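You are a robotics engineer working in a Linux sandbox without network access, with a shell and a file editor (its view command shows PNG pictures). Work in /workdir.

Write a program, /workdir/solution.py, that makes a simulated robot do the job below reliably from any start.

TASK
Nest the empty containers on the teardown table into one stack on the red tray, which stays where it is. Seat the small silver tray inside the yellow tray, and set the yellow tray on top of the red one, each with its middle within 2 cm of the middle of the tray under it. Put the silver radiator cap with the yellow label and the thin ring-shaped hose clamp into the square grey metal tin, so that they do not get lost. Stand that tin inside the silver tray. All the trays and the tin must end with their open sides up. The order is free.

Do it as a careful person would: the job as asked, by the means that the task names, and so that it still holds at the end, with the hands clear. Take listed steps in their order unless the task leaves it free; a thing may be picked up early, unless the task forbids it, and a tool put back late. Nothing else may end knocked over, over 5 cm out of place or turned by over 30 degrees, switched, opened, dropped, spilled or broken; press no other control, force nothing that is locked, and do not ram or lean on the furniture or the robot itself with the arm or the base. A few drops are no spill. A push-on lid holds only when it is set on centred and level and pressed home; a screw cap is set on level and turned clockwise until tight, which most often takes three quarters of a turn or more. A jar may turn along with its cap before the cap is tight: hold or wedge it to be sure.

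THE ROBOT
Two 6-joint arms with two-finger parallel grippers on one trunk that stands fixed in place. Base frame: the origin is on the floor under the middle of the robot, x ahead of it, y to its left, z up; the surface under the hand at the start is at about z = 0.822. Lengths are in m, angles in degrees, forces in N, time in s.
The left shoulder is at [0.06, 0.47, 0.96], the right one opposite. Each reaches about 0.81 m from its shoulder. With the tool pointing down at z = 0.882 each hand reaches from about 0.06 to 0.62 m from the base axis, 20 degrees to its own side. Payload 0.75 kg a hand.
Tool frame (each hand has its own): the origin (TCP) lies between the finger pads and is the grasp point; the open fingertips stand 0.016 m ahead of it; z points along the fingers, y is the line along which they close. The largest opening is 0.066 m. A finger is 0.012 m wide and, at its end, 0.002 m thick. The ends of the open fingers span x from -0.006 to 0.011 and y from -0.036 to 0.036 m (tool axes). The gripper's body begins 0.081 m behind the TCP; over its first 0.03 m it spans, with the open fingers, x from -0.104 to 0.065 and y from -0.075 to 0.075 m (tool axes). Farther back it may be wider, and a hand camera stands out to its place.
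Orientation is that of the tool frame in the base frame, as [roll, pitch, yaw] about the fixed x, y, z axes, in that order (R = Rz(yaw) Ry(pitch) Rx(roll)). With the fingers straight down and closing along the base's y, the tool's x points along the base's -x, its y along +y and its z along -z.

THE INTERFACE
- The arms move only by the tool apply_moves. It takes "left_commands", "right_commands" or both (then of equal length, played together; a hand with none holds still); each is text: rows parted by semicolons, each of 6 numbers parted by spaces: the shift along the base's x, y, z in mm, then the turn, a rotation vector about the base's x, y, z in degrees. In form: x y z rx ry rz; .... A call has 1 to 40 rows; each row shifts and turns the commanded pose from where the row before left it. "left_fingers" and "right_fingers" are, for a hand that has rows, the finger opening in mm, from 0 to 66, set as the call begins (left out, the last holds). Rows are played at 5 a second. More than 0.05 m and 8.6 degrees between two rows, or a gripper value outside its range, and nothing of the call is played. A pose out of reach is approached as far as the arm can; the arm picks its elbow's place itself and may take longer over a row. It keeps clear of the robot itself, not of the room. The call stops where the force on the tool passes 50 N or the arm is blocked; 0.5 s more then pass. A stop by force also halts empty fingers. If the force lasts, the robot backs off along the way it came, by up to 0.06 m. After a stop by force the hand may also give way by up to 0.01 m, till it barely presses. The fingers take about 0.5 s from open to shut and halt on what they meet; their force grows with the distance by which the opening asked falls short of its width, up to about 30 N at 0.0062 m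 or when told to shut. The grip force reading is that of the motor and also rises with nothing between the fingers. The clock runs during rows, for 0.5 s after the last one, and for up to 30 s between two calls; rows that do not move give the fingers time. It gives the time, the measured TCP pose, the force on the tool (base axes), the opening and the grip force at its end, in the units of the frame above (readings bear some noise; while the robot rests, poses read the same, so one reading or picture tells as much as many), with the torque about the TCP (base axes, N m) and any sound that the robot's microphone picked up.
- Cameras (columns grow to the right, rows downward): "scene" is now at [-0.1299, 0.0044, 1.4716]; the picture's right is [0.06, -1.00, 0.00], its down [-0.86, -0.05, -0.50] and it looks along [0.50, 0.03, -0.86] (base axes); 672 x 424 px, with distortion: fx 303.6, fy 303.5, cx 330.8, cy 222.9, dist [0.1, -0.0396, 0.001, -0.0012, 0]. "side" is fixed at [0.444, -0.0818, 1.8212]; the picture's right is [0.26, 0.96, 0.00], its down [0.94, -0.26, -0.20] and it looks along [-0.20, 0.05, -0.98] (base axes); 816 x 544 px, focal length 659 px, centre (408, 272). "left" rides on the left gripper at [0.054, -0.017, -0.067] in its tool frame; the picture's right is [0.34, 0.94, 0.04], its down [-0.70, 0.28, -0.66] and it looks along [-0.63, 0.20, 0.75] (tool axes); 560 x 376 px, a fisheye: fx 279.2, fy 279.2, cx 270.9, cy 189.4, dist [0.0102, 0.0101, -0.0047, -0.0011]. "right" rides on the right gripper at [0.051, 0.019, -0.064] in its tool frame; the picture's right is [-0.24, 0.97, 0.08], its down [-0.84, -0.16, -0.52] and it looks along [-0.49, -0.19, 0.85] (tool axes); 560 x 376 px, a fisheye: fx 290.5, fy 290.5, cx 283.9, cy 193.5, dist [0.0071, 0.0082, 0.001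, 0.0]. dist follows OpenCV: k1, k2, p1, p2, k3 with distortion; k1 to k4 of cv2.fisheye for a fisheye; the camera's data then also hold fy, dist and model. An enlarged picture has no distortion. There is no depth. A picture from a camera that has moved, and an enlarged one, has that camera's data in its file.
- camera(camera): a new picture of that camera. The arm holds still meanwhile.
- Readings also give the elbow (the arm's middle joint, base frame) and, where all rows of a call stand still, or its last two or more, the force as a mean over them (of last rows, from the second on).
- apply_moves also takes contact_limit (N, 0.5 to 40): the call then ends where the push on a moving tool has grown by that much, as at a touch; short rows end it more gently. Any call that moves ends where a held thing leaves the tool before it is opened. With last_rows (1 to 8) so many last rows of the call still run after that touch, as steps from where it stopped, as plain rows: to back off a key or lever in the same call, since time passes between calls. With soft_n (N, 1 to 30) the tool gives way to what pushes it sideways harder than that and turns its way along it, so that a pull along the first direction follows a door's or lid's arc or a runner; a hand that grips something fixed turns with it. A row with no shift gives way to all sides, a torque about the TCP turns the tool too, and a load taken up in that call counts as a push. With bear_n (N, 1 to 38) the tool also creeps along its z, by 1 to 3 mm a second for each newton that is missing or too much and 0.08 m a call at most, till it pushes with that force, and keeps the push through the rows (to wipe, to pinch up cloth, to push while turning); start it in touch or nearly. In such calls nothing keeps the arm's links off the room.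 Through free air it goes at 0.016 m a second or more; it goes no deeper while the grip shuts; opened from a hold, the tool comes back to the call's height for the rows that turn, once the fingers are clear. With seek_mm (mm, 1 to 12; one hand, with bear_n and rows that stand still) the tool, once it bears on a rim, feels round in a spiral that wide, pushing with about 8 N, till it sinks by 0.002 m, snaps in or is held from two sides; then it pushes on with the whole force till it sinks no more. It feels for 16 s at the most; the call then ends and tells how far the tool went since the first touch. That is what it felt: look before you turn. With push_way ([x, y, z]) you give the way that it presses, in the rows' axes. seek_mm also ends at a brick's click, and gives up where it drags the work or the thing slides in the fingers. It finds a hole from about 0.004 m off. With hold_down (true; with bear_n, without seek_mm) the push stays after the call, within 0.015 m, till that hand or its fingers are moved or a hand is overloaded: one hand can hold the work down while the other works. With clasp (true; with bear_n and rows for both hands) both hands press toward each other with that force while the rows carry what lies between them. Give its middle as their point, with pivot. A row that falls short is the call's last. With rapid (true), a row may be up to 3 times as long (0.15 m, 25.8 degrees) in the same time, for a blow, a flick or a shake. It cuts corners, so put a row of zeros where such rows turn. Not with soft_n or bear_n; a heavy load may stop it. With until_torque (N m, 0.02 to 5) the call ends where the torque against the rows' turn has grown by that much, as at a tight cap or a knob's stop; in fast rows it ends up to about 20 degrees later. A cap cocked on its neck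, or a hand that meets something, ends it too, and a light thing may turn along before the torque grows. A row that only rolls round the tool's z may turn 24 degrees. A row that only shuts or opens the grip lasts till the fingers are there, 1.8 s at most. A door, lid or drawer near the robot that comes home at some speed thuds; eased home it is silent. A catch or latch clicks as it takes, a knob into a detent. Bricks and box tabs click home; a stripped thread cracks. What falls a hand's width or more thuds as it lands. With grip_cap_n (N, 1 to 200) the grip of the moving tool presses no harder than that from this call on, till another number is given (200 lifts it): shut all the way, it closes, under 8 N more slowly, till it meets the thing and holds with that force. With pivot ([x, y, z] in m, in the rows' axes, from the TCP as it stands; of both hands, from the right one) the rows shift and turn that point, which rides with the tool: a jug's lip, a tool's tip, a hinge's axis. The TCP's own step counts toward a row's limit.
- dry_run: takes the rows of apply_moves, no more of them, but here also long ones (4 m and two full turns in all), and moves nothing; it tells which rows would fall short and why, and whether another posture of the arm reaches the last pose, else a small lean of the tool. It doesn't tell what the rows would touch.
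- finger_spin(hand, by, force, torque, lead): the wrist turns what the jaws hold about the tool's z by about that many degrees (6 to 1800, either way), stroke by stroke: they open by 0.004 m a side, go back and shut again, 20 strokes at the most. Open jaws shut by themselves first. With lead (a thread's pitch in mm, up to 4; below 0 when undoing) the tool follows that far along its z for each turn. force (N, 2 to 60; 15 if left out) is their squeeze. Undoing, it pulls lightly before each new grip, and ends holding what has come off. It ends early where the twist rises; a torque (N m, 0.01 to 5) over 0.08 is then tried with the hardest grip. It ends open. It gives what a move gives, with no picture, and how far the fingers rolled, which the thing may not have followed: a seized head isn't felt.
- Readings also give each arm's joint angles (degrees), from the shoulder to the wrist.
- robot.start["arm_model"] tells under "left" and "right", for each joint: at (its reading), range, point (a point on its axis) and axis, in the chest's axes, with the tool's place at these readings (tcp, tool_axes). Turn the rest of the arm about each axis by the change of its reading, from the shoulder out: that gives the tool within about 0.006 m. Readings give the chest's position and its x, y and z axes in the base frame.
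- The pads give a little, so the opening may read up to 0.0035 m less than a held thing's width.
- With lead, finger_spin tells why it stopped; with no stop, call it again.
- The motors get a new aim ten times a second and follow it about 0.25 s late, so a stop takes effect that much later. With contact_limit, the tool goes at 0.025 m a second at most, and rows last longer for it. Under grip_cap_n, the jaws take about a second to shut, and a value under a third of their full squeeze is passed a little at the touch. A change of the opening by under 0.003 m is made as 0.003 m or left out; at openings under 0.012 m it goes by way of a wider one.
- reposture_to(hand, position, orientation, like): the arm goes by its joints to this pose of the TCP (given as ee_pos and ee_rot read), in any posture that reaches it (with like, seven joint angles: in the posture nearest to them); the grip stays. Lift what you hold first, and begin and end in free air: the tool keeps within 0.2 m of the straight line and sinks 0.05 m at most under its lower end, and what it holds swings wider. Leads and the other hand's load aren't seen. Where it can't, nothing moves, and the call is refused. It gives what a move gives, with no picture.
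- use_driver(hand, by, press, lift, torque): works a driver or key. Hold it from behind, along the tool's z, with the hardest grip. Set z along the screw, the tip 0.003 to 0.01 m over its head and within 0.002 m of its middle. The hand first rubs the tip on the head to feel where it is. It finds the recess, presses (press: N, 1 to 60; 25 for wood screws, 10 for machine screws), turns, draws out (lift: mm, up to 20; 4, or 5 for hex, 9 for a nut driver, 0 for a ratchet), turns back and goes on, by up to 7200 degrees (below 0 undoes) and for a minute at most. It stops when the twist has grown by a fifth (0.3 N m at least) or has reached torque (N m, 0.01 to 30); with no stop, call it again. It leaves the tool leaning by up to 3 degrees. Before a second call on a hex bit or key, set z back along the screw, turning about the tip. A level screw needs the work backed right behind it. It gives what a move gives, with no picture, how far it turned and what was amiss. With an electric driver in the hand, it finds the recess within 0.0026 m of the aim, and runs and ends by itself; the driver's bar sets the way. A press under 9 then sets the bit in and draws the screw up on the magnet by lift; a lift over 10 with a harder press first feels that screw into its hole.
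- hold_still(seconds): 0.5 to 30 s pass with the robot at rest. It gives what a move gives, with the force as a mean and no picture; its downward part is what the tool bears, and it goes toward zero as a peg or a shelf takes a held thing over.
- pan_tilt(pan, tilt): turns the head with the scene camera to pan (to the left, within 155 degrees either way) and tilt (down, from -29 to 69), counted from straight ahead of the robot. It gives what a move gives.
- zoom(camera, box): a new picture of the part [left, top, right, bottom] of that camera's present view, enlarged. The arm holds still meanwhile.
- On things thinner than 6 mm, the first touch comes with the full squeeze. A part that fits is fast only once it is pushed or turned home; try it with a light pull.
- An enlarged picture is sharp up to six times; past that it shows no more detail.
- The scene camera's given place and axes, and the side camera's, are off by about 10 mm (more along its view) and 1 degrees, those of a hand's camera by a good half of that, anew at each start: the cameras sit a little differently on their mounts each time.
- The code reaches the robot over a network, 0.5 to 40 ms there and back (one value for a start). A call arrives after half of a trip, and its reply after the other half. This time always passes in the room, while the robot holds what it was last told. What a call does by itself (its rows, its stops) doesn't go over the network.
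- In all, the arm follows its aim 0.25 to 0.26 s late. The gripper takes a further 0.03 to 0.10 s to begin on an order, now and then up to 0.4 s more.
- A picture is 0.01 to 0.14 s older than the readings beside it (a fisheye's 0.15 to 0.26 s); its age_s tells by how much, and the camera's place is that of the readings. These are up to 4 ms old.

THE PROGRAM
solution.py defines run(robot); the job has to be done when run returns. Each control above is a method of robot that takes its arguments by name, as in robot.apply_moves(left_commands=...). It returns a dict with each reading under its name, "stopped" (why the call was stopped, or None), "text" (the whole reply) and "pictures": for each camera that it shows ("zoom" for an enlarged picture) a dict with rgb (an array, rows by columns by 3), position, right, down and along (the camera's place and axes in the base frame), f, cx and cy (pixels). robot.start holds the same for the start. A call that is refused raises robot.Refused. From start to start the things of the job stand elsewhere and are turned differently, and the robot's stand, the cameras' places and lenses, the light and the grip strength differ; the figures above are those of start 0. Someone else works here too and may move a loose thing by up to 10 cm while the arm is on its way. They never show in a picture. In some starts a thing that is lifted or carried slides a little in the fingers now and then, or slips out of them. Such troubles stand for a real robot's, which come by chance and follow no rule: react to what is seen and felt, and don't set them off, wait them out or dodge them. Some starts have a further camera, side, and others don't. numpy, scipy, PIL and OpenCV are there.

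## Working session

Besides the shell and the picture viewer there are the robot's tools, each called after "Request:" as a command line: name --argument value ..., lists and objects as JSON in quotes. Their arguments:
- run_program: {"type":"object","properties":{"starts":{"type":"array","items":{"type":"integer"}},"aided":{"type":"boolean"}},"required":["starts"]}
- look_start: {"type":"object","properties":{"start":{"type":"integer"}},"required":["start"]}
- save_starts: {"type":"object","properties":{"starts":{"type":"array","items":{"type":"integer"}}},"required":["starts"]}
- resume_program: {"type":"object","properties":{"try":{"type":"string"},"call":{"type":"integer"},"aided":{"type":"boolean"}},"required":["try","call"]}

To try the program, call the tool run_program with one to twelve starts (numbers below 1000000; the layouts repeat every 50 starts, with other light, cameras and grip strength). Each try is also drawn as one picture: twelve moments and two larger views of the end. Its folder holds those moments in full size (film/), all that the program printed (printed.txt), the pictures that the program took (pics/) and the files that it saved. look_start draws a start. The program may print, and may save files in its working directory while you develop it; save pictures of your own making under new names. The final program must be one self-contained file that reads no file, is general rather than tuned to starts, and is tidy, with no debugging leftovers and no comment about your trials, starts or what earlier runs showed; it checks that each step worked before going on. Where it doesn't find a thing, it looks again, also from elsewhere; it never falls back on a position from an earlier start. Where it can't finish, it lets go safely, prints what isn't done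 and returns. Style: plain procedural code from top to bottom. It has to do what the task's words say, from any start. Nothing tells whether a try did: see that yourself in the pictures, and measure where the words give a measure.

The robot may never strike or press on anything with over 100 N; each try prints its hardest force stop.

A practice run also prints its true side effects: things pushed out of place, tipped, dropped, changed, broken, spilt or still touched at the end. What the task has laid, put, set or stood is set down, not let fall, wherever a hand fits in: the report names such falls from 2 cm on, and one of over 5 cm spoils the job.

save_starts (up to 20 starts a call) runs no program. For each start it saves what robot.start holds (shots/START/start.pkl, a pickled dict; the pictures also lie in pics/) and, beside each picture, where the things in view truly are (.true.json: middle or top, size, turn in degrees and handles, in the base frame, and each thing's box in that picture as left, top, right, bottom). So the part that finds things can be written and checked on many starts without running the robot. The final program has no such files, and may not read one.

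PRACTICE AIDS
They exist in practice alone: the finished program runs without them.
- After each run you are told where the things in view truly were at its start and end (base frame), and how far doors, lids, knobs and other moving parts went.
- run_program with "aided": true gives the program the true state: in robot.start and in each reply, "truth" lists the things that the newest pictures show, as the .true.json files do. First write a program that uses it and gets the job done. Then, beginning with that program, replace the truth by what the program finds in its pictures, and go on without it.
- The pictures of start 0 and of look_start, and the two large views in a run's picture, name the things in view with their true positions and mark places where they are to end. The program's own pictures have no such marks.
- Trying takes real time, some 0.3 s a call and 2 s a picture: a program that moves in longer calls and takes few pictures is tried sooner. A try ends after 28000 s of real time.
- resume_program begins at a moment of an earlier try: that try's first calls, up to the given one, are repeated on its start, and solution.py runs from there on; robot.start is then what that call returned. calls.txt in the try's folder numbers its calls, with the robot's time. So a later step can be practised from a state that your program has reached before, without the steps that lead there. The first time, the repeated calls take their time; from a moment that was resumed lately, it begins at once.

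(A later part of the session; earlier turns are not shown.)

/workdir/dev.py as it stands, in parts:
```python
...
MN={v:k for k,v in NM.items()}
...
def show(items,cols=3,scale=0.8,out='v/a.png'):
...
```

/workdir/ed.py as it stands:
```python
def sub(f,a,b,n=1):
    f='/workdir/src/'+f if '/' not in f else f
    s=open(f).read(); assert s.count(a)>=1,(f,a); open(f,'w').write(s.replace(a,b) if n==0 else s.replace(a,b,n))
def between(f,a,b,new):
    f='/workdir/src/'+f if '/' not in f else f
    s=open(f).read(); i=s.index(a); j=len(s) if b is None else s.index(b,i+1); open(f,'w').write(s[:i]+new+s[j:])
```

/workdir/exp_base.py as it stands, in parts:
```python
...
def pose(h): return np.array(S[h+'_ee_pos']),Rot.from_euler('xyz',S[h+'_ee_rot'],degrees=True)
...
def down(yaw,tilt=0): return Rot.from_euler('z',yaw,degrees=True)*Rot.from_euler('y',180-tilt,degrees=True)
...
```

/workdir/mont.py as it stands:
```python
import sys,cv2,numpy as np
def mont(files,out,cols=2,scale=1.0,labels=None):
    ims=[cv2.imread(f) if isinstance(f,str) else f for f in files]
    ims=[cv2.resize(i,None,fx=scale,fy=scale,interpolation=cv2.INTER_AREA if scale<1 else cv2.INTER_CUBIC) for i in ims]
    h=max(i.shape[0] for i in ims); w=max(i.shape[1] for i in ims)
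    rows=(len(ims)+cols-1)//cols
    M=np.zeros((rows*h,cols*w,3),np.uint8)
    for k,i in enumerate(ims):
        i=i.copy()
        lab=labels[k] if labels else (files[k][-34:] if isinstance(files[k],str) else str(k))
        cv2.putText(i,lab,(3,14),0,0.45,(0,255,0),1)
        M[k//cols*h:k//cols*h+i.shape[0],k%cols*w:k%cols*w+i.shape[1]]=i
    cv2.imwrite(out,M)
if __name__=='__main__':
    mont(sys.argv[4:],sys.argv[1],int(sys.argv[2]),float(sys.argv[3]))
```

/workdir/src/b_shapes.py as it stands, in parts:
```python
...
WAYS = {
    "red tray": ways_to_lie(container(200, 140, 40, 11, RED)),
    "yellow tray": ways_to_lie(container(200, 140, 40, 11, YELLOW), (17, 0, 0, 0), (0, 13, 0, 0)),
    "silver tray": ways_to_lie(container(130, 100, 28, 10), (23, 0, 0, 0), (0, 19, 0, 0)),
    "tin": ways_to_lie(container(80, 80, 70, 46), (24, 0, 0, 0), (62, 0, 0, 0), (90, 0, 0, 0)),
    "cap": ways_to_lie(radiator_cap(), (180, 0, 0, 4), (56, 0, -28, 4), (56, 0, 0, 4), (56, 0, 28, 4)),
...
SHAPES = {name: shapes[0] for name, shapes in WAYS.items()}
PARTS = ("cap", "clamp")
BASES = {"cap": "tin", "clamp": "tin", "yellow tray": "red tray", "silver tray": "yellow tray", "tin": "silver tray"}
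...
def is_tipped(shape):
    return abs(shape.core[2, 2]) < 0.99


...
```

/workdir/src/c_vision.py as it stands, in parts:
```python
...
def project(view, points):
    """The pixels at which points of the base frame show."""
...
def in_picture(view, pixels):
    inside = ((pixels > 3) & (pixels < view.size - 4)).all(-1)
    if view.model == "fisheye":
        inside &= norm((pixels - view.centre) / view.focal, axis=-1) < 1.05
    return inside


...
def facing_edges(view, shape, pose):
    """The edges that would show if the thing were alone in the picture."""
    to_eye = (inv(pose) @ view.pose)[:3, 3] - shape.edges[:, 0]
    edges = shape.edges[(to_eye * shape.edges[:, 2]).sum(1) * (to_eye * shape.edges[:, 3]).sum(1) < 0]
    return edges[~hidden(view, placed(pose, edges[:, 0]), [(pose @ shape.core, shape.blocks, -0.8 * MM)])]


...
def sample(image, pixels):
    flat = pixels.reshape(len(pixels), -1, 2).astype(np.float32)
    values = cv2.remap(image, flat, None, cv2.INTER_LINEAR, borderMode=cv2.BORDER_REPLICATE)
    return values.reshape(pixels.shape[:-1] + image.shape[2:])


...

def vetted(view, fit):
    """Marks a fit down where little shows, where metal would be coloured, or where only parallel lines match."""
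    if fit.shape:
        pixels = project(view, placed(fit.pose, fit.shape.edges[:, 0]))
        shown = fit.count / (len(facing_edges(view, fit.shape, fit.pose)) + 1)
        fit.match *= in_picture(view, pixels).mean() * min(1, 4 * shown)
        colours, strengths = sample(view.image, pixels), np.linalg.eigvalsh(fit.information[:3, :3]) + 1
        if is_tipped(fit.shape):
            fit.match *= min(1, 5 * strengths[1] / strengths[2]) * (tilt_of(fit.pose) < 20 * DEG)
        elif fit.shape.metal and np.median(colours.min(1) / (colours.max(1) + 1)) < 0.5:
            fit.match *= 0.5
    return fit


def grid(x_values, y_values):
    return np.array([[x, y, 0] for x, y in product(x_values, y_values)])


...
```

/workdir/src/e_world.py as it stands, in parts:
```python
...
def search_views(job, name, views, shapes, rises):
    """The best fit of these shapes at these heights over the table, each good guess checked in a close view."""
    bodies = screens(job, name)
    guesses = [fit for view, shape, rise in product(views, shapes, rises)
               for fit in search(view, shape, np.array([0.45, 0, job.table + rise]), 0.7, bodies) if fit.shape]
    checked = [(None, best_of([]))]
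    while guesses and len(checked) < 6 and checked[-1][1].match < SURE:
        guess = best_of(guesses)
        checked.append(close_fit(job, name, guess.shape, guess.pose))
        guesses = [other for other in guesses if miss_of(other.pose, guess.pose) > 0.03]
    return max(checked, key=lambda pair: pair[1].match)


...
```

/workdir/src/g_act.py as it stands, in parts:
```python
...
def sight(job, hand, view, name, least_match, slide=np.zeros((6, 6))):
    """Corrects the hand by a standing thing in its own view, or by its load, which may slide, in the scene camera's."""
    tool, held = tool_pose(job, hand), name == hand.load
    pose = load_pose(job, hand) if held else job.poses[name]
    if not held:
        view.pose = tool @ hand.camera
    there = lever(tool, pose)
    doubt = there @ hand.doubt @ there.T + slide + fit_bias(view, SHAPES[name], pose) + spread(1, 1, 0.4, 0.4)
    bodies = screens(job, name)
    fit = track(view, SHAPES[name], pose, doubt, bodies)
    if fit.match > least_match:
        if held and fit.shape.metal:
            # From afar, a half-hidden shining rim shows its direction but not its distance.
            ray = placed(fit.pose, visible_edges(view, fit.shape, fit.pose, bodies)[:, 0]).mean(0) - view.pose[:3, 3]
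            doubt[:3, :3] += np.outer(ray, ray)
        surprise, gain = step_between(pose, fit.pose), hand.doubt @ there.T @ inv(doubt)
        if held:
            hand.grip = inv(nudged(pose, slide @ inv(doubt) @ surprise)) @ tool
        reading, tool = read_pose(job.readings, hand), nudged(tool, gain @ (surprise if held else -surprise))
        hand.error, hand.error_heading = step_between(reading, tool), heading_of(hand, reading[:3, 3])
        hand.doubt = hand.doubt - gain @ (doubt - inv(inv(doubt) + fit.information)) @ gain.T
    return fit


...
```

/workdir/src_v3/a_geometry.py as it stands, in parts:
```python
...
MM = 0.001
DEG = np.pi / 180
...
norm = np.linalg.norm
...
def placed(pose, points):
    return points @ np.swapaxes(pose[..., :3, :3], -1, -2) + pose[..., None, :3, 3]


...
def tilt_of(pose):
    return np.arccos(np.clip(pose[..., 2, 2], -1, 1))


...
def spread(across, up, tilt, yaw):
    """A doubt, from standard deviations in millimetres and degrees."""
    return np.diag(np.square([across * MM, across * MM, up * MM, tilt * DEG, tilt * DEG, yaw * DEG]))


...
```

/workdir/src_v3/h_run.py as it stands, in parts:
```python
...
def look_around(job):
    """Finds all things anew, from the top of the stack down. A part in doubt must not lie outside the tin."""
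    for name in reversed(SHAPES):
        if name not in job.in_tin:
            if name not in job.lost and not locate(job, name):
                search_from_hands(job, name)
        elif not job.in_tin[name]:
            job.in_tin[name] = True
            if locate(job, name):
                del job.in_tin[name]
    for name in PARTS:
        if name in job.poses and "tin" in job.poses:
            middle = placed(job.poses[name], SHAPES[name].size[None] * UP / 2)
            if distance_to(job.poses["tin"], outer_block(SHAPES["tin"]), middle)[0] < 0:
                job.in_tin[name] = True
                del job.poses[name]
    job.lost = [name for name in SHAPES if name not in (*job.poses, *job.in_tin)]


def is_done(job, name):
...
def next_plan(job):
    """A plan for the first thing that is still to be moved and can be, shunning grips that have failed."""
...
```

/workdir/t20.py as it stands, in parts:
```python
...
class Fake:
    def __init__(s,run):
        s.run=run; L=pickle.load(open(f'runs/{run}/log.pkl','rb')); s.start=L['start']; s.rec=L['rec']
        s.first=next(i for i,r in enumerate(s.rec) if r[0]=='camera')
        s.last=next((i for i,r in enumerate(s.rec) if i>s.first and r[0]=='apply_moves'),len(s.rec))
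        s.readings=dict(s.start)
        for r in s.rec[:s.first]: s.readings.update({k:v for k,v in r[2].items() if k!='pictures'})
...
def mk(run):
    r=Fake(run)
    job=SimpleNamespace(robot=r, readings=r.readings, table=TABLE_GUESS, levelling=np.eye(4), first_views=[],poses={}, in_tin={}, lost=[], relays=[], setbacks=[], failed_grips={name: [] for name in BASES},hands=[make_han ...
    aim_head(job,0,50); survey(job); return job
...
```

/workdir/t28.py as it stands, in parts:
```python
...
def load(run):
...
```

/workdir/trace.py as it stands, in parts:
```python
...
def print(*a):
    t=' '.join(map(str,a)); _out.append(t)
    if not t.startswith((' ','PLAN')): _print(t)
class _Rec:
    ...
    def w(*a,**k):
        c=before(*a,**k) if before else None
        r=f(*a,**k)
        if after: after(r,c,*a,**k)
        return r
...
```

```bash
cd /workdir && python3 - <<'E'
from ed import *
sub('g_act.py',"""            doubt[:3, :3] += np.outer(ray, ray)
""","""            doubt += np.pad(np.outer(ray, ray), (0, 3)) + spread(3.5, 3.5, 2, 2)
""")
E
ls runs | grep -E "^01[0-6]" | tr '\n' ' '; cat > t30.py <<'E'
from dev import *
import re
for f in sorted(glob.glob('runs/01[0-9]*/log.pkl')):
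    run=f[5:-8]; ls=[m for l in open(f[:-7]+'trace.txt') if (m:=re.match(r'\s+#(\d+) fit (.{11}) m(\S+) w(\S+) \[(.*?)\] yaw (\S+) tilt (\S+)',l))]
    ls=[m for m in ls if float(m[3])>0.38]
    if not any(int(m[4])>0 for m in ls): continue
    L=pickle.load(open(f,'rb')); T={t['name']:t for t in L['start']['truth']}; TT={}
    for i,r in enumerate(L['rec']):
        if isinstance(r[2],dict):
            for t in r[2].get('truth',[]) or []: T[t['name']]=t
        TT[i+1]=dict(T)
    for m in ls:
        n=m[2].strip(); t=TT[int(m[1])][MN[n]]; d=np.array(m[5].split(),float)-np.array(t['centre'])/MM; near=norm(d[:2])<35
        if (near and t['tilt']>5) or (not near and float(m[3])>0.5) or (near and int(m[4])>0): print(run,m[1],n,m[3],'w'+m[4],'tilt',m[7],'true tilt',t['tilt'],d.round(),'NEAR' if near else '')
E
OMP_NUM_THREADS=1 python3 t30.py
```

```text
010_start1 010_start16 010_start17 010_start3 010_start5 010_start7 011_start1 011_start16 011_start17 011_start18 011_start19 011_start3 011_start5 011_start7 012_start16 012_start17 012_start20 012_start21 012_start22 012_start7 013_start17 013_start23 013_start24 013_start26 014_start10 014_start11 014_start12 014_start13 014_start25 014_start27 014_start28 014_start29 014_start6 014_start8 015_start10 015_start12 015_start24 015_start25 015_start26 015_start27 015_start28 015_start29 016_start12 016_start18 016_start22 010_start1 43 cap 0.57 w4 tilt 6.6 true tilt 175 [128.0 302.0 859.0] 
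010_start1 49 yellow tray 0.90 w1 tilt 17.6 true tilt 0 [ -6.0  -8.0 -35.0] NEAR
010_start1 57 cap 0.58 w3 tilt 1.1 true tilt 175 [121.0 293.0 868.0] 
010_start1 68 cap 0.58 w3 tilt 1.5 true tilt 175 [119.0 292.0 870.0] 
010_start1 80 cap 0.58 w3 tilt 1.9 true tilt 175 [119.0 293.0 871.0] 
010_start1 83 yellow tray 0.90 w1 tilt 17.6 true tilt 0 [ -6.0  -8.0 -35.0] NEAR
010_start1 92 cap 0.58 w3 tilt 1.8 true tilt 175 [119.0 293.0 870.0] 
010_start1 103 cap 0.58 w3 tilt 1.8 true tilt 175 [119.0 293.0 870.0] 
010_start1 106 yellow tray 0.90 w1 tilt 17.6 true tilt 0 [ -6.0  -8.0 -35.0] NEAR
010_start1 131 clamp 0.74 w0 tilt 0.8 true tilt 180 [  6.0 -10.0  -2.0] NEAR
010_start1 132 cap 0.58 w3 tilt 1.5 true tilt 175 [119.0 293.0 870.0] 
010_start1 135 yellow tray 0.90 w2 tilt 12.7 true tilt 0 [  4.0   2.0 -38.0] NEAR
010_start1 194 cap 0.57 w3 tilt 1.3 true tilt 175 [119.0 293.0 871.0] 
010_start16 11 yellow tray 0.86 w1 tilt 17.5 true tilt 0 [-29.0  17.0 -25.0] NEAR
010_start16 109 clamp 0.74 w0 tilt 0.6 true tilt 180 [-11.0  18.0   4.0] NEAR
010_start16 110 cap 0.64 w2 tilt 3.0 true tilt 62 [232.0 559.0 815.0] 
010_start16 120 clamp 0.75 w0 tilt 0.7 true tilt 180 [-11.0  18.0   4.0] NEAR
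010_start16 121 cap 0.57 w2 tilt 0.9 true tilt 62 [229.0 561.0 819.0] 
010_start16 132 clamp 0.75 w0 tilt 0.8 true tilt 180 [-11.0  18.0   3.0] NEAR
010_start16 133 cap 0.57 w2 tilt 0.8 true tilt 62 [230.0 561.0 818.0] 
010_start16 143 clamp 0.75 w0 tilt 0.8 true tilt 180 [-11.0  18.0   3.0] NEAR
010_start16 144 cap 0.58 w2 tilt 0.9 true tilt 62 [230.0 561.0 818.0] 
010_start16 154 clamp 0.75 w0 tilt 0.8 true tilt 180 [-11.0  18.0   4.0] NEAR
010_start16 155 cap 0.57 w2 tilt 0.9 true tilt 62 [230.0 561.0 818.0] 
010_start16 183 clamp 0.75 w0 tilt 0.6 true tilt 180 [-10.0  18.0   4.0] NEAR
010_start16 184 cap 0.56 w2 tilt 0.8 true tilt 62 [230.0 561.0 818.0] 
010_start16 212 clamp 0.73 w0 tilt 0.1 true tilt 180 [-4.0 15.0  7.0] NEAR
010_start16 213 cap 0.55 w2 tilt 0.8 true tilt 62 [230.0 560.0 818.0] 
010_start16 241 cap 0.58 w2 tilt 0.9 true tilt 62 [229.0 555.0 817.0] 
010_start17 78 cap 0.55 w2 tilt 21.4 true tilt 0 [760.0 634.0 919.0] 
010_start17 106 cap 0.55 w2 tilt 21.4 true tilt 0 [756.0 638.0 922.0] 
010_start17 132 clamp 0.77 w0 tilt 0.9 true tilt 180 [-0.0 -1.0 13.0] NEAR
010_start17 133 cap 0.56 w2 tilt 21.4 true tilt 0 [756.0 638.0 922.0] 
010_start17 159 clamp 0.78 w0 tilt 1.2 true tilt 180 [-7.0  2.0 11.0] NEAR
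010_start17 160 cap 0.56 w2 tilt 21.5 true tilt 0 [754.0 638.0 924.0] 
010_start17 170 clamp 0.78 w0 tilt 1.2 true tilt 180 [-6.0  1.0 11.0] NEAR
010_start17 171 cap 0.56 w2 tilt 21.5 true tilt 0 [754.0 639.0 924.0] 
010_start17 197 cap 0.57 w2 tilt 21.4 true tilt 0 [754.0 639.0 924.0] 
010_start17 205 cap 0.57 w2 tilt 21.4 true tilt 0 [754.0 639.0 924.0] 
010_start17 208 yellow tray 0.88 w1 tilt 16.7 true tilt 0 [  7.0   3.0 -23.0] NEAR
010_start17 215 cap 0.57 w2 tilt 21.4 true tilt 0 [754.0 639.0 924.0] 
010_start17 218 yellow tray 0.88 w1 tilt 16.7 true tilt 0 [  7.0   3.0 -23.0] NEAR
010_start3 11 yellow tray 0.74 w1 tilt 18.1 true tilt 0 [-20.0 -13.0 -39.0] NEAR
010_start3 68 cap 0.81 w3 tilt 8.9 true tilt 62 [-226.0  446.0  -39.0] 
010_start3 97 cap 0.86 w3 tilt 9.2 true tilt 62 [-224.0  448.0  -43.0] 
010_start3 130 clamp 0.59 w2 tilt 12.7 true tilt 0 [466.0 285.0 748.0] 
010_start3 135 cap 0.86 w3 tilt 9.4 true tilt 62 [-222.0  450.0  -46.0] 
010_start3 153 clamp 0.65 w2 tilt 12.1 true tilt 0 [466.0 286.0 748.0] 
010_start3 154 cap 0.88 w3 tilt 9.5 true tilt 62 [-221.0  450.0  -48.0] 
010_start5 41 tin 0.68 w1 tilt 22.5 true tilt 0 [ -9.0   7.0 -59.0] NEAR
010_start5 111 clamp 0.72 w0 tilt 1.3 true tilt 180 [  8.0  16.0 -22.0] NEAR
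010_start5 114 yellow tray 0.90 w1 tilt 16.8 true tilt 0 [-12.0  18.0 -52.0] NEAR
010_start5 142 yellow tray 0.90 w1 tilt 16.8 true tilt 0 [-12.0  18.0 -52.0] NEAR
010_start7 13 tin 0.69 w1 tilt 22.0 true tilt 0 [-10.0  -6.0 -41.0] NEAR
010_start7 51 yellow tray 0.89 w1 tilt 17.5 true tilt 0 [ -8.0  -0.0 -29.0] NEAR
010_start7 160 clamp 0.83 w3 tilt 15.5 true tilt 0 [-8.0 -4.0 -7.0] NEAR
010_start7 205 clamp 0.84 w3 tilt 20.1 true tilt 0 [-7.0 -7.0 -8.0] NEAR
010_start7 212 cap 0.52 w3 tilt 7.6 true tilt 175 [540.0  10.0 815.0] 
010_start7 224 clamp 0.84 w3 tilt 20.5 true tilt 0 [-6.0 -7.0 -9.0] NEAR
010_start7 225 cap 0.51 w3 tilt 7.7 true tilt 175 [540.0  10.0 815.0] 
010_start7 228 yellow tray 0.89 w1 tilt 17.5 true tilt 0 [ -8.0  -0.0 -29.0] NEAR
010_start7 236 clamp 0.84 w3 tilt 20.6 true tilt 0 [-6.0 -7.0 -9.0] NEAR
010_start7 237 cap 0.52 w3 tilt 7.9 true tilt 175 [538.0  10.0 817.0] 
010_start7 238 tin 0.69 w1 tilt 22.6 true tilt 0 [-10.0  -7.0 -40.0] NEAR
010_start7 247 clamp 0.84 w3 tilt 20.6 true tilt 0 [-6.0 -7.0 -9.0] NEAR
010_start7 248 cap 0.51 w3 tilt 8.1 true tilt 175 [536.0  10.0 818.0] 
010_start7 259 clamp 0.84 w3 tilt 20.6 true tilt 0 [-6.0 -7.0 -9.0] NEAR
010_start7 260 cap 0.51 w3 tilt 8.3 true tilt 175 [537.0  10.0 817.0] 
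010_start7 280 clamp 0.85 w3 tilt 20.7 true tilt 0 [ -6.0  -7.0 -10.0] NEAR
011_start1 40 yellow tray 0.89 w2 tilt 13.3 true tilt 0 [  5.0 -16.0 -38.0] NEAR
011_start1 101 yellow tray 0.90 w1 tilt 17.6 true tilt 0 [ -7.0  -5.0 -34.0] NEAR
011_start1 133 yellow tray 0.90 w2 tilt 12.6 true tilt 0 [  6.0   3.0 -37.0] NEAR
011_start16 160 yellow tray 0.89 w2 tilt 13.1 true tilt 0 [-13.0   8.0 -29.0] NEAR
011_start16 248 tin 0.77 w1 tilt 2.6 true tilt 26 [ -7.0  17.0 -37.0] NEAR
011_start16 282 yellow tray 0.88 w1 tilt 17.7 true tilt 0 [-23.0  20.0 -26.0] NEAR
011_start17 10 yellow tray 0.88 w1 tilt 16.4 true tilt 0 [  6.0   3.0 -21.0] NEAR
011_start17 76 yellow tray 0.89 w2 tilt 12.6 true tilt 0 [ -6.0  10.0 -26.0] NEAR
011_start17 103 yellow tray 0.88 w1 tilt 17.4 true tilt 0 [-16.0  -1.0 -23.0] NEAR
011_start17 268 yellow tray 0.85 w1 tilt 17.5 true tilt 0 [ -7.0 -10.0 -18.0] NEAR
011_start18 62 yellow tray 0.89 w2 tilt 13.0 true tilt 0 [ -2.0   7.0 -24.0] NEAR
011_start18 90 yellow tray 0.89 w2 tilt 13.0 true tilt 0 [ -2.0   7.0 -24.0] NEAR
011_start3 30 yellow tray 0.90 w1 tilt 17.4 true tilt 0 [-20.0 -13.0 -39.0] NEAR
011_start3 115 yellow tray 0.89 w1 tilt 17.4 true tilt 0 [-24.0  -9.0 -38.0] NEAR
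011_start3 145 yellow tray 0.89 w1 tilt 17.4 true tilt 0 [-24.0  -9.0 -38.0] NEAR
011_start3 250 yellow tray 0.90 w2 tilt 13.0 true tilt 0 [-16.0 -22.0 -41.0] NEAR
011_start3 281 yellow tray 0.89 w1 tilt 17.4 true tilt 0 [-24.0  -9.0 -38.0] NEAR
011_start7 92 red tray 0.67 w0 tilt 4.9 true tilt 0 [ 32.0 -17.0 -37.0] 
011_start7 229 yellow tray 0.86 w2 tilt 13.2 true tilt 0 [-10.0   4.0 -29.0] NEAR
011_start7 261 yellow tray 0.86 w2 tilt 13.1 true tilt 0 [-10.0   4.0 -29.0] NEAR
012_start16 275 yellow tray 0.88 w1 tilt 17.7 true tilt 0 [-23.0  19.0 -26.0] NEAR
012_start21 142 yellow tray 0.86 w1 tilt 17.2 true tilt 0 [ -3.0  -1.0 -41.0] NEAR
012_start21 198 yellow tray 0.87 w2 tilt 13.3 true tilt 0 [-12.0  10.0 -44.0] NEAR
012_start22 41 cap 0.57 w1 tilt 1.4 true tilt 0 [-829.0 -384.0  804.0] 
012_start22 178 yellow tray 0.87 w1 tilt 17.6 true tilt 0 [-10.0  -0.0 -40.0] NEAR
012_start22 231 yellow tray 0.87 w2 tilt 13.3 true tilt 0 [  1.0 -10.0 -43.0] NEAR
012_start7 11 yellow tray 0.90 w2 tilt 13.6 true tilt 0 [  3.0   9.0 -28.0] NEAR
012_start7 67 silver tray 0.69 w2 tilt 17.5 true tilt 0 [  4.0 -10.0 -26.0] NEAR
012_start7 94 silver tray 0.69 w2 tilt 17.5 true tilt 0 [  4.0 -10.0 -26.0] NEAR
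013_start17 160 yellow tray 0.84 w2 tilt 13.2 true tilt 0 [-16.0   2.0 -21.0] NEAR
013_start23 275 tin 0.52 w2 tilt 7.5 true tilt 90 [-27.0 190.0 -30.0] 
013_start23 276 tin 0.59 w3 tilt 4.4 true tilt 90 [ 12.0 -20.0 -32.0] NEAR
013_start23 278 tin 0.60 w2 tilt 3.3 true tilt 90 [ -9.0  96.0 -31.0] 
013_start24 10 yellow tray 0.87 w1 tilt 17.1 true tilt 0 [ -2.0 -13.0 -39.0] NEAR
013_start26 42 yellow tray 0.89 w1 tilt 15.9 true tilt 0 [  8.0  11.0 -45.0] NEAR
013_start26 90 yellow tray 0.62 w0 tilt 7.7 true tilt 0 [-43.0   0.0  17.0] 
013_start26 97 yellow tray 0.88 w2 tilt 13.2 true tilt 0 [ -4.0  20.0 -48.0] NEAR
013_start26 214 yellow tray 0.88 w2 tilt 13.0 true tilt 0 [ -5.0  20.0 -48.0] NEAR
013_start26 283 cap 0.57 w1 tilt 8.6 true tilt 0 [-8.0 23.0  4.0] NEAR
013_start26 290 yellow tray 0.88 w2 tilt 13.0 true tilt 0 [ -2.0   1.0 -48.0] NEAR
014_start10 10 yellow tray 0.89 w1 tilt 17.8 true tilt 0 [-27.0  11.0 -22.0] NEAR
014_start12 10 yellow tray 0.88 w2 tilt 13.8 true tilt 0 [ -5.0  20.0 -31.0] NEAR
014_start25 10 yellow tray 0.69 w2 tilt 12.7 true tilt 0 [  2.0  15.0 -30.0] NEAR
014_start27 10 yellow tray 0.88 w1 tilt 18.1 true tilt 0 [-22.0   2.0 -43.0] NEAR
015_start10 10 yellow tray 0.89 w1 tilt 17.7 true tilt 0 [-27.0  11.0 -23.0] NEAR
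015_start12 42 cap 0.42 w1 tilt 1.0 true tilt 175 [ -8.0 -16.0  -8.0] NEAR
015_start12 83 yellow tray 0.88 w1 tilt 17.8 true tilt 0 [-18.0  13.0 -30.0] NEAR
015_start12 134 yellow tray 0.85 w2 tilt 13.6 true tilt 0 [-19.0  11.0 -32.0] NEAR
015_start12 270 yellow tray 0.85 w1 tilt 17.0 true tilt 0 [-10.0  -1.0 -29.0] NEAR
015_start24 157 yellow tray 0.84 w1 tilt 17.6 true tilt 0 [  2.0 -12.0 -34.0] NEAR
015_start24 255 yellow tray 0.84 w1 tilt 17.5 true tilt 0 [  2.0 -12.0 -34.0] NEAR
015_start25 10 yellow tray 0.70 w2 tilt 12.9 true tilt 0 [  2.0  15.0 -30.0] NEAR
015_start25 226 yellow tray 0.87 w2 tilt 13.2 true tilt 0 [ -5.0   8.0 -29.0] NEAR
015_start26 214 yellow tray 0.88 w1 tilt 17.9 true tilt 0 [-16.0  10.0 -44.0] NEAR
015_start27 127 yellow tray 0.86 w2 tilt 13.3 true tilt 0 [-11.0  -5.0 -43.0] NEAR
015_start27 177 yellow tray 0.86 w2 tilt 13.3 true tilt 0 [-11.0  -5.0 -43.0] NEAR
015_start28 126 yellow tray 0.90 w2 tilt 13.5 true tilt 0 [  3.0   8.0 -33.0] NEAR
015_start28 226 yellow tray 0.90 w1 tilt 17.2 true tilt 0 [ 10.0  -5.0 -30.0] NEAR
015_start29 223 yellow tray 0.90 w1 tilt 17.8 true tilt 0 [ -4.0   2.0 -44.0] NEAR
015_start29 276 yellow tray 0.89 w2 tilt 13.0 true tilt 0 [  6.0  -9.0 -47.0] NEAR
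016_start18 11 yellow tray 0.89 w2 tilt 13.5 true tilt 0 [ -3.0   6.0 -20.0] NEAR
016_start18 42 yellow tray 0.89 w2 tilt 12.8 true tilt 0 [ -3.0   6.0 -24.0] NEAR
016_start18 70 yellow tray 0.89 w1 tilt 17.4 true tilt 0 [-14.0  -4.0 -21.0] NEAR
017_start52 120 yellow tray 0.90 w1 tilt 17.4 true tilt 0 [ -6.0   3.0 -48.0] NEAR
017_start52 266 yellow tray 0.89 w1 tilt 17.4 true tilt 0 [ -6.0   3.0 -48.0] NEAR
017_start56 10 yellow tray 0.82 w2 tilt 14.0 true tilt 0 [-26.0  17.0 -58.0] NEAR
017_start56 70 yellow tray 0.86 w2 tilt 13.2 true tilt 0 [-25.0  17.0 -60.0] NEAR
017_start56 226 yellow tray 0.86 w1 tilt 18.6 true tilt 0 [-36.0  12.0 -58.0] 
017_start63 144 yellow tray 0.84 w1 tilt 17.4 true tilt 0 [  0.0  12.0 -43.0] NEAR
017_start63 255 yellow tray 0.84 w1 tilt 17.4 true tilt 0 [  0.0  12.0 -43.0] NEAR
017_start65 11 silver tray 0.67 w2 tilt 18.0 true tilt 0 [ 11.0 -10.0 -33.0] NEAR
017_start65 134 yellow tray 0.82 w1 tilt 16.8 true tilt 0 [  4.0 -14.0 -38.0] NEAR
017_start65 185 yellow tray 0.77 w1 tilt 17.2 true tilt 0 [  5.0  10.0 -36.0] NEAR
017_start67 10 yellow tray 0.88 w2 tilt 12.7 true tilt 0 [ 17.0   7.0 -43.0] NEAR
017_start67 110 yellow tray 0.89 w2 tilt 12.5 true tilt 0 [ 17.0   7.0 -43.0] NEAR
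017_start69 84 yellow tray 0.86 w2 tilt 13.1 true tilt 0 [  3.0  22.0 -75.0] NEAR
017_start69 165 yellow tray 0.84 w2 tilt 12.8 true tilt 0 [  6.0  23.0 -73.0] NEAR
017_start69 215 yellow tray 0.84 w1 tilt 18.1 true tilt 0 [ -4.0  13.0 -70.0] NEAR
017_start69 261 yellow tray 0.84 w1 tilt 18.1 true tilt 0 [ -4.0  13.0 -70.0] NEAR
017_start73 228 yellow tray 0.79 w1 tilt 16.9 true tilt 0 [ -4.0   2.0 -20.0] NEAR
018_start51 120 yellow tray 0.86 w2 tilt 12.6 true tilt 0 [ -7.0  13.0 -28.0] NEAR
018_start51 168 yellow tray 0.86 w1 tilt 17.7 true tilt 0 [-19.0   6.0 -24.0] NEAR
018_start51 214 yellow tray 0.86 w1 tilt 17.7 true tilt 0 [-19.0   6.0 -24.0] NEAR
018_start53 11 yellow tray 0.68 w1 tilt 16.9 true tilt 0 [ -5.0   4.0 -18.0] NEAR
018_start53 44 yellow tray 0.83 w2 tilt 12.8 true tilt 0 [  7.0  13.0 -26.0] NEAR
018_start53 71 yellow tray 0.83 w1 tilt 16.9 true tilt 0 [ 18.0   3.0 -22.0] NEAR
018_start53 134 yellow tray 0.75 w1 tilt 17.0 true tilt 0 [ -5.0   8.0 -19.0] NEAR
018_start54 39 yellow tray 0.87 w1 tilt 17.4 true tilt 0 [  1.0   4.0 -57.0] NEAR
018_start54 64 yellow tray 0.87 w1 tilt 17.4 true tilt 0 [  1.0   4.0 -57.0] NEAR
018_start54 130 yellow tray 0.87 w2 tilt 12.8 true tilt 0 [ 11.0  14.0 -58.0] NEAR
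018_start54 153 yellow tray 0.87 w1 tilt 17.4 true tilt 0 [ -1.0   5.0 -55.0] NEAR
018_start54 280 yellow tray 0.87 w2 tilt 13.0 true tilt 0 [  1.0   8.0 -56.0] NEAR
018_start57 77 yellow tray 0.89 w1 tilt 17.2 true tilt 0 [-20.0  -5.0 -38.0] NEAR
018_start57 208 yellow tray 0.88 w2 tilt 13.5 true tilt 0 [-11.0 -14.0 -38.0] NEAR
018_start58 181 yellow tray 0.79 w2 tilt 13.1 true tilt 0 [ -1.0  -2.0 -39.0] NEAR
018_start59 86 yellow tray 0.86 w2 tilt 13.2 true tilt 0 [ 11.0 -15.0 -42.0] NEAR
018_start59 248 yellow tray 0.84 w2 tilt 13.6 true tilt 0 [ 13.0 -15.0 -40.0] NEAR
018_start70 75 yellow tray 0.89 w1 tilt 17.7 true tilt 0 [  0.0   3.0 -45.0] NEAR
018_start70 128 yellow tray 0.85 w1 tilt 17.5 true tilt 0 [ -2.0   3.0 -45.0] NEAR
018_start70 229 yellow tray 0.85 w2 tilt 12.8 true tilt 0 [  9.0  13.0 -48.0] NEAR
018_start72 121 yellow tray 0.87 w1 tilt 17.6 true tilt 0 [ -7.0  -3.0 -40.0] NEAR
018_start74 41 yellow tray 0.88 w1 tilt 17.6 true tilt 0 [  8.0  -3.0 -31.0] NEAR
018_start74 58 yellow tray 0.88 w1 tilt 17.6 true tilt 0 [  8.0  -3.0 -31.0] NEAR
018_start78 10 yellow tray 0.87 w1 tilt 17.1 true tilt 0 [ -3.0  11.0 -27.0] NEAR
018_start78 40 yellow tray 0.88 w1 tilt 17.8 true tilt 0 [ -3.0  10.0 -30.0] NEAR
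018_start78 66 yellow tray 0.88 w1 tilt 17.8 true tilt 0 [ -3.0  10.0 -30.0] NEAR
018_start78 177 yellow tray 0.88 w2 tilt 13.5 true tilt 0 [  0.0  12.0 -32.0] NEAR
018_start78 227 yellow tray 0.87 w1 tilt 17.2 true tilt 0 [  8.0  -0.0 -28.0] NEAR
018_start79 90 yellow tray 0.88 w1 tilt 18.0 true tilt 0 [-23.0  12.0 -32.0] NEAR
018_start79 230 yellow tray 0.88 w2 tilt 13.0 true tilt 0 [-14.0   2.0 -36.0] NEAR
019_start100 11 yellow tray 0.80 w2 tilt 12.4 true tilt 0 [ 17.0 -16.0 -27.0] NEAR
019_start100 41 yellow tray 0.87 w2 tilt 12.9 true tilt 0 [ 17.0   3.0 -31.0] NEAR
019_start100 114 yellow tray 0.87 w2 tilt 12.8 true tilt 0 [ 16.0   3.0 -30.0] NEAR
019_start105 31 yellow tray 0.85 w1 tilt 17.4 true tilt 0 [ 10.0  -6.0 -36.0] NEAR
019_start107 191 clamp 0.82 w0 tilt 2.7 true tilt 6 [ 16.0 -11.0 -30.0] NEAR
019_start107 195 cap 0.60 w3 tilt 15.1 true tilt 0 [ -4.0   6.0 -19.0] NEAR
019_start109 58 yellow tray 0.89 w1 tilt 18.3 true tilt 0 [-27.0   0.0 -46.0] NEAR
019_start109 138 yellow tray 0.87 w1 tilt 18.1 true tilt 0 [-22.0   0.0 -44.0] NEAR
019_start109 245 cap 0.52 w4 tilt 4.2 true tilt 49 [-58.0  -8.0 -55.0] 
019_start109 248 cap 0.51 w3 tilt 10.4 true tilt 49 [148.0 -62.0 -48.0] 
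019_start109 250 tin 0.43 w0 tilt 13.1 true tilt 18 [-23.0   0.0 -29.0] NEAR
019_start109 254 tin 0.59 w2 tilt 7.1 true tilt 18 [-13.0  61.0 -98.0] 
019_start109 267 silver tray 0.54 w2 tilt 14.0 true tilt 0 [ 55.0 -12.0 -70.0] 
019_start109 268 silver tray 0.56 w2 tilt 6.9 true tilt 0 [ -1.0 -23.0 -69.0] NEAR
019_start109 269 silver tray 0.46 w2 tilt 10.9 true tilt 0 [-10.0 -26.0 -30.0] NEAR
019_start114 11 yellow tray 0.73 w1 tilt 17.4 true tilt 0 [ -2.0 -13.0 -46.0] NEAR
019_start114 130 yellow tray 0.87 w2 tilt 12.8 true tilt 0 [  3.0  -2.0 -48.0] NEAR
019_start121 41 yellow tray 0.89 w1 tilt 17.0 true tilt 0 [ -1.0  -6.0 -36.0] NEAR
019_start121 68 yellow tray 0.89 w2 tilt 13.1 true tilt 0 [ 10.0   4.0 -39.0] NEAR
019_start121 125 yellow tray 0.86 w1 tilt 17.3 true tilt 0 [ 11.0 -17.0 -34.0] NEAR
019_start121 182 yellow tray 0.86 w2 tilt 12.9 true tilt 0 [  2.0  -6.0 -37.0] NEAR
019_start121 230 yellow tray 0.86 w1 tilt 16.7 true tilt 0 [ 11.0   6.0 -34.0] NEAR
019_start25 10 yellow tray 0.70 w2 tilt 12.9 true tilt 0 [  2.0  15.0 -30.0] NEAR
019_start25 76 clamp 0.46 w0 tilt 0.9 true tilt 67 [24.0 21.0 18.0] NEAR
019_start57 11 yellow tray 0.89 w2 tilt 12.9 true tilt 0 [ -9.0   5.0 -40.0] NEAR
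019_start57 12 silver tray 0.70 w2 tilt 18.7 true tilt 0 [ -9.0 -14.0 -33.0] NEAR
019_start57 74 clamp 0.87 w0 tilt 4.8 true tilt 6 [-18.0  -6.0  -1.0] NEAR
019_start57 265 cap 0.59 w2 tilt 6.4 true tilt 0 [-14.0 -10.0   4.0] NEAR
019_start59 120 yellow tray 0.85 w2 tilt 12.4 true tilt 0 [  7.0   3.0 -40.0] NEAR
019_start59 173 yellow tray 0.85 w2 tilt 12.4 true tilt 0 [  7.0   3.0 -40.0] NEAR
019_start59 226 yellow tray 0.84 w1 tilt 17.3 true tilt 0 [ -1.0 -10.0 -37.0] NEAR
019_start63 177 yellow tray 0.84 w1 tilt 17.4 true tilt 0 [ -0.0  12.0 -43.0] NEAR
019_start63 232 yellow tray 0.85 w2 tilt 13.1 true tilt 0 [ 11.0   3.0 -46.0] NEAR
```

```bash
cd /workdir && OMP_NUM_THREADS=1 python3 -c "
from dev import *
show([('011_start16',[248]),('013_start23',[276,275,278]),('019_start109',[245,248,267,268]),('019_start57',[265])],3,0.75)"
```

```text
(no output)
```

View /workdir/v/a.png

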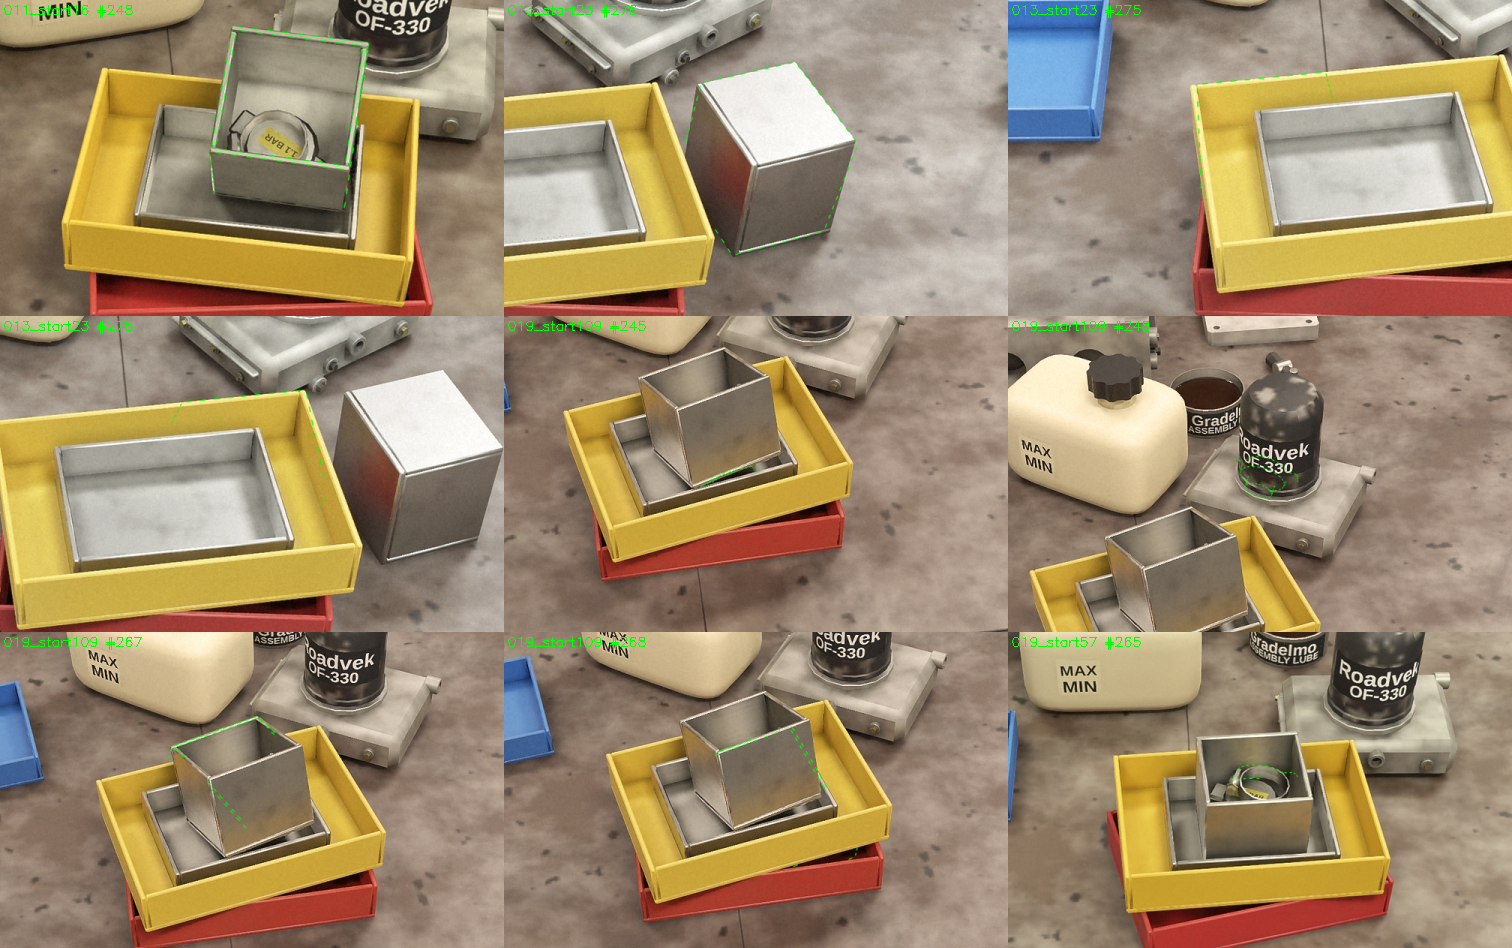

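```bash
cd /workdir && cp -r src src_v4 && python3 - <<'E'
from ed import *
between('c_vision.py','def vetted(view, fit):','def grid(','''def vetted(view, fit):
    """Marks a fit down where little shows or has changed, metal would be coloured, or only parallel lines match."""
    if fit.shape:
        pixels = project(view, placed(fit.pose, fit.shape.edges[:, 0]))
        shown = fit.count / (len(facing_edges(view, fit.shape, fit.pose)) + 1)
        fit.match *= in_picture(view, pixels).mean() * min(1, (1.5 if is_tipped(fit.shape) else 4) * shown)
        fit.match *= np.median(sample(view.stillness, pixels)) < 8
        colours, strengths = sample(view.image, pixels), np.linalg.eigvalsh(fit.information[:3, :3]) + 1
        if is_tipped(fit.shape):
            fit.match *= min(1, 5 * strengths[1] / strengths[2]) * (tilt_of(fit.pose) < 20 * DEG)
        elif fit.shape.metal and np.median(colours.min(1) / (colours.max(1) + 1)) < 0.5:
            fit.match *= 0.5
    return fit


''')
sub('e_world.py',"0.7, bodies) if fit.shape]","0.7, bodies) if fit.match]")
sub('h_run.py','''    """Finds all things anew, from the top of the stack down. A part in doubt must not lie outside the tin."""
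    for name in reversed(SHAPES):''','''    """Finds all things anew, each before those that it may hide. A part in doubt must not lie outside the tin."""
    for name in ("tin", "silver tray", "yellow tray", "red tray", "clamp", "cap"):''')
E
cat > t31.py <<'E'
# offline look_around after a trouble: run, first call of the look
from t20 import *
run,n0=sys.argv[1],int(sys.argv[2]); job=mk(run); r=job.robot; L=pickle.load(open(f'runs/{run}/log.pkl','rb'))
r.first=n0-1; r.last=next((i for i,x in enumerate(r.rec) if i>r.first and x[0]=='apply_moves'),len(r.rec))
job.poses=dict(L['views'][n0]['poses']); job.in_tin={p:sys.argv[3]!='tin' for p in PARTS if p not in job.poses}; job.setbacks=[sys.argv[3]]
import dev; cf=dev.close_fit
def f(job,name,shape,guess):
    v,x=cf(job,name,shape,guess); print(name,'m%.2f'%x.match,[s is x.shape for s in WAYS[name]].index(True) if x.shape else -1,x.pose[:3,3]/MM,'tilt %.0f'%(tilt_of(x.pose)/DEG),'n',x.count); return v,x
dev.close_fit=f; dev.search_from_hands=lambda job,name: print('HANDS',name)
look_around(job); print(job.in_tin,{n:(p[:3,3]/MM,round(tilt_of(p)/DEG),is_done(job,n) if n in BASES else '') for n,p in job.poses.items()})
p=next_plan(job); print(p and (p.name,p.hand.name,p.cost,p.base))
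E
OMP_NUM_THREADS=1 python3 t31.py 019_start109 227 tin; grep -n -A3 "is not between" runs/013_start23/trace.txt | cut -c1-100
```

```text
tin m0.44 0 [490.7  13.3 883.2] tilt 13 n 102
tin m0.47 2 [500.6  74.5 816.3] tilt 6 n 30
tin m0.66 1 [517.9  18.6 848.6] tilt 6 n 96
silver tray m0.76 0 [495.7  23.6 854.6] tilt 0 n 68
yellow tray m0.87 0 [494.3  20.9 852.0] tilt 1 n 73
red tray m0.88 0 [495.4  18.7 811.8] tilt 1 n 38
clamp m0.27 0 [681.6 -84.0 850.7] tilt 7 n 70
clamp m0.21 0 [696.5 -37.4 810.0] tilt 0 n 65
clamp m0.29 0 [588.2 -64.2 924.0] tilt 4 n 69
clamp m0.31 0 [436.7  56.3 886.3] tilt 9 n 68
clamp m0.30 0 [626.7 -74.7 893.0] tilt 2 n 71
clamp m0.27 0 [681.6 -84.0 850.7] tilt 7 n 70
clamp m0.26 0 [451.9  57.5 870.1] tilt 1 n 67
cap m0.37 4 [638.4 -78.2 812.6] tilt 6 n 65
cap m0.29 3 [ 625.1 -110.2  803.4] tilt 5 n 79
cap m0.40 2 [581.0 -73.5 857.7] tilt 10 n 54
cap m0.35 3 [621.2 -79.1 823.9] tilt 11 n 60
cap m0.33 3 [641.7  24.3 847.0] tilt 5 n 82
cap m0.32 4 [682.0  26.4 809.2] tilt 12 n 55
cap m0.35 1 [586.1  20.9 887.4] tilt 1 n 40
{'cap': True, 'clamp': True} {'red tray': (array([495.4,  18.7, 811.8]), 1, ''), 'yellow tray': (array([494.3,  20.9, 852.0]), 1, np.True_), 'silver tray': (array([494.4,  23.7, 856.0]), 0, np.True_), 'tin': (array([504.0,  11.3, 863.0]), 18, np.False_)}
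('tin', 'left', np.float64(1.226651990220693), 'silver tray')
313:the tin is not between the fingers
314-   #252 move right [-299.2 -380.3   69.3] miss [ 1.4  0.0  9.9  1.1 -1.1 -0.2] strain 0.00
315-  #256 fit clamp       m0.64 w0 [ 634.7 -447.7  828.1] yaw -9.9 tilt 0.5 from guess [  1.6  -1.0
316-  #260 fit cap         m0.41 w0 [ 642.0 -453.6  807.3] yaw 5.2 tilt 3.3 from guess [ 4.4 -2.9 -4
```

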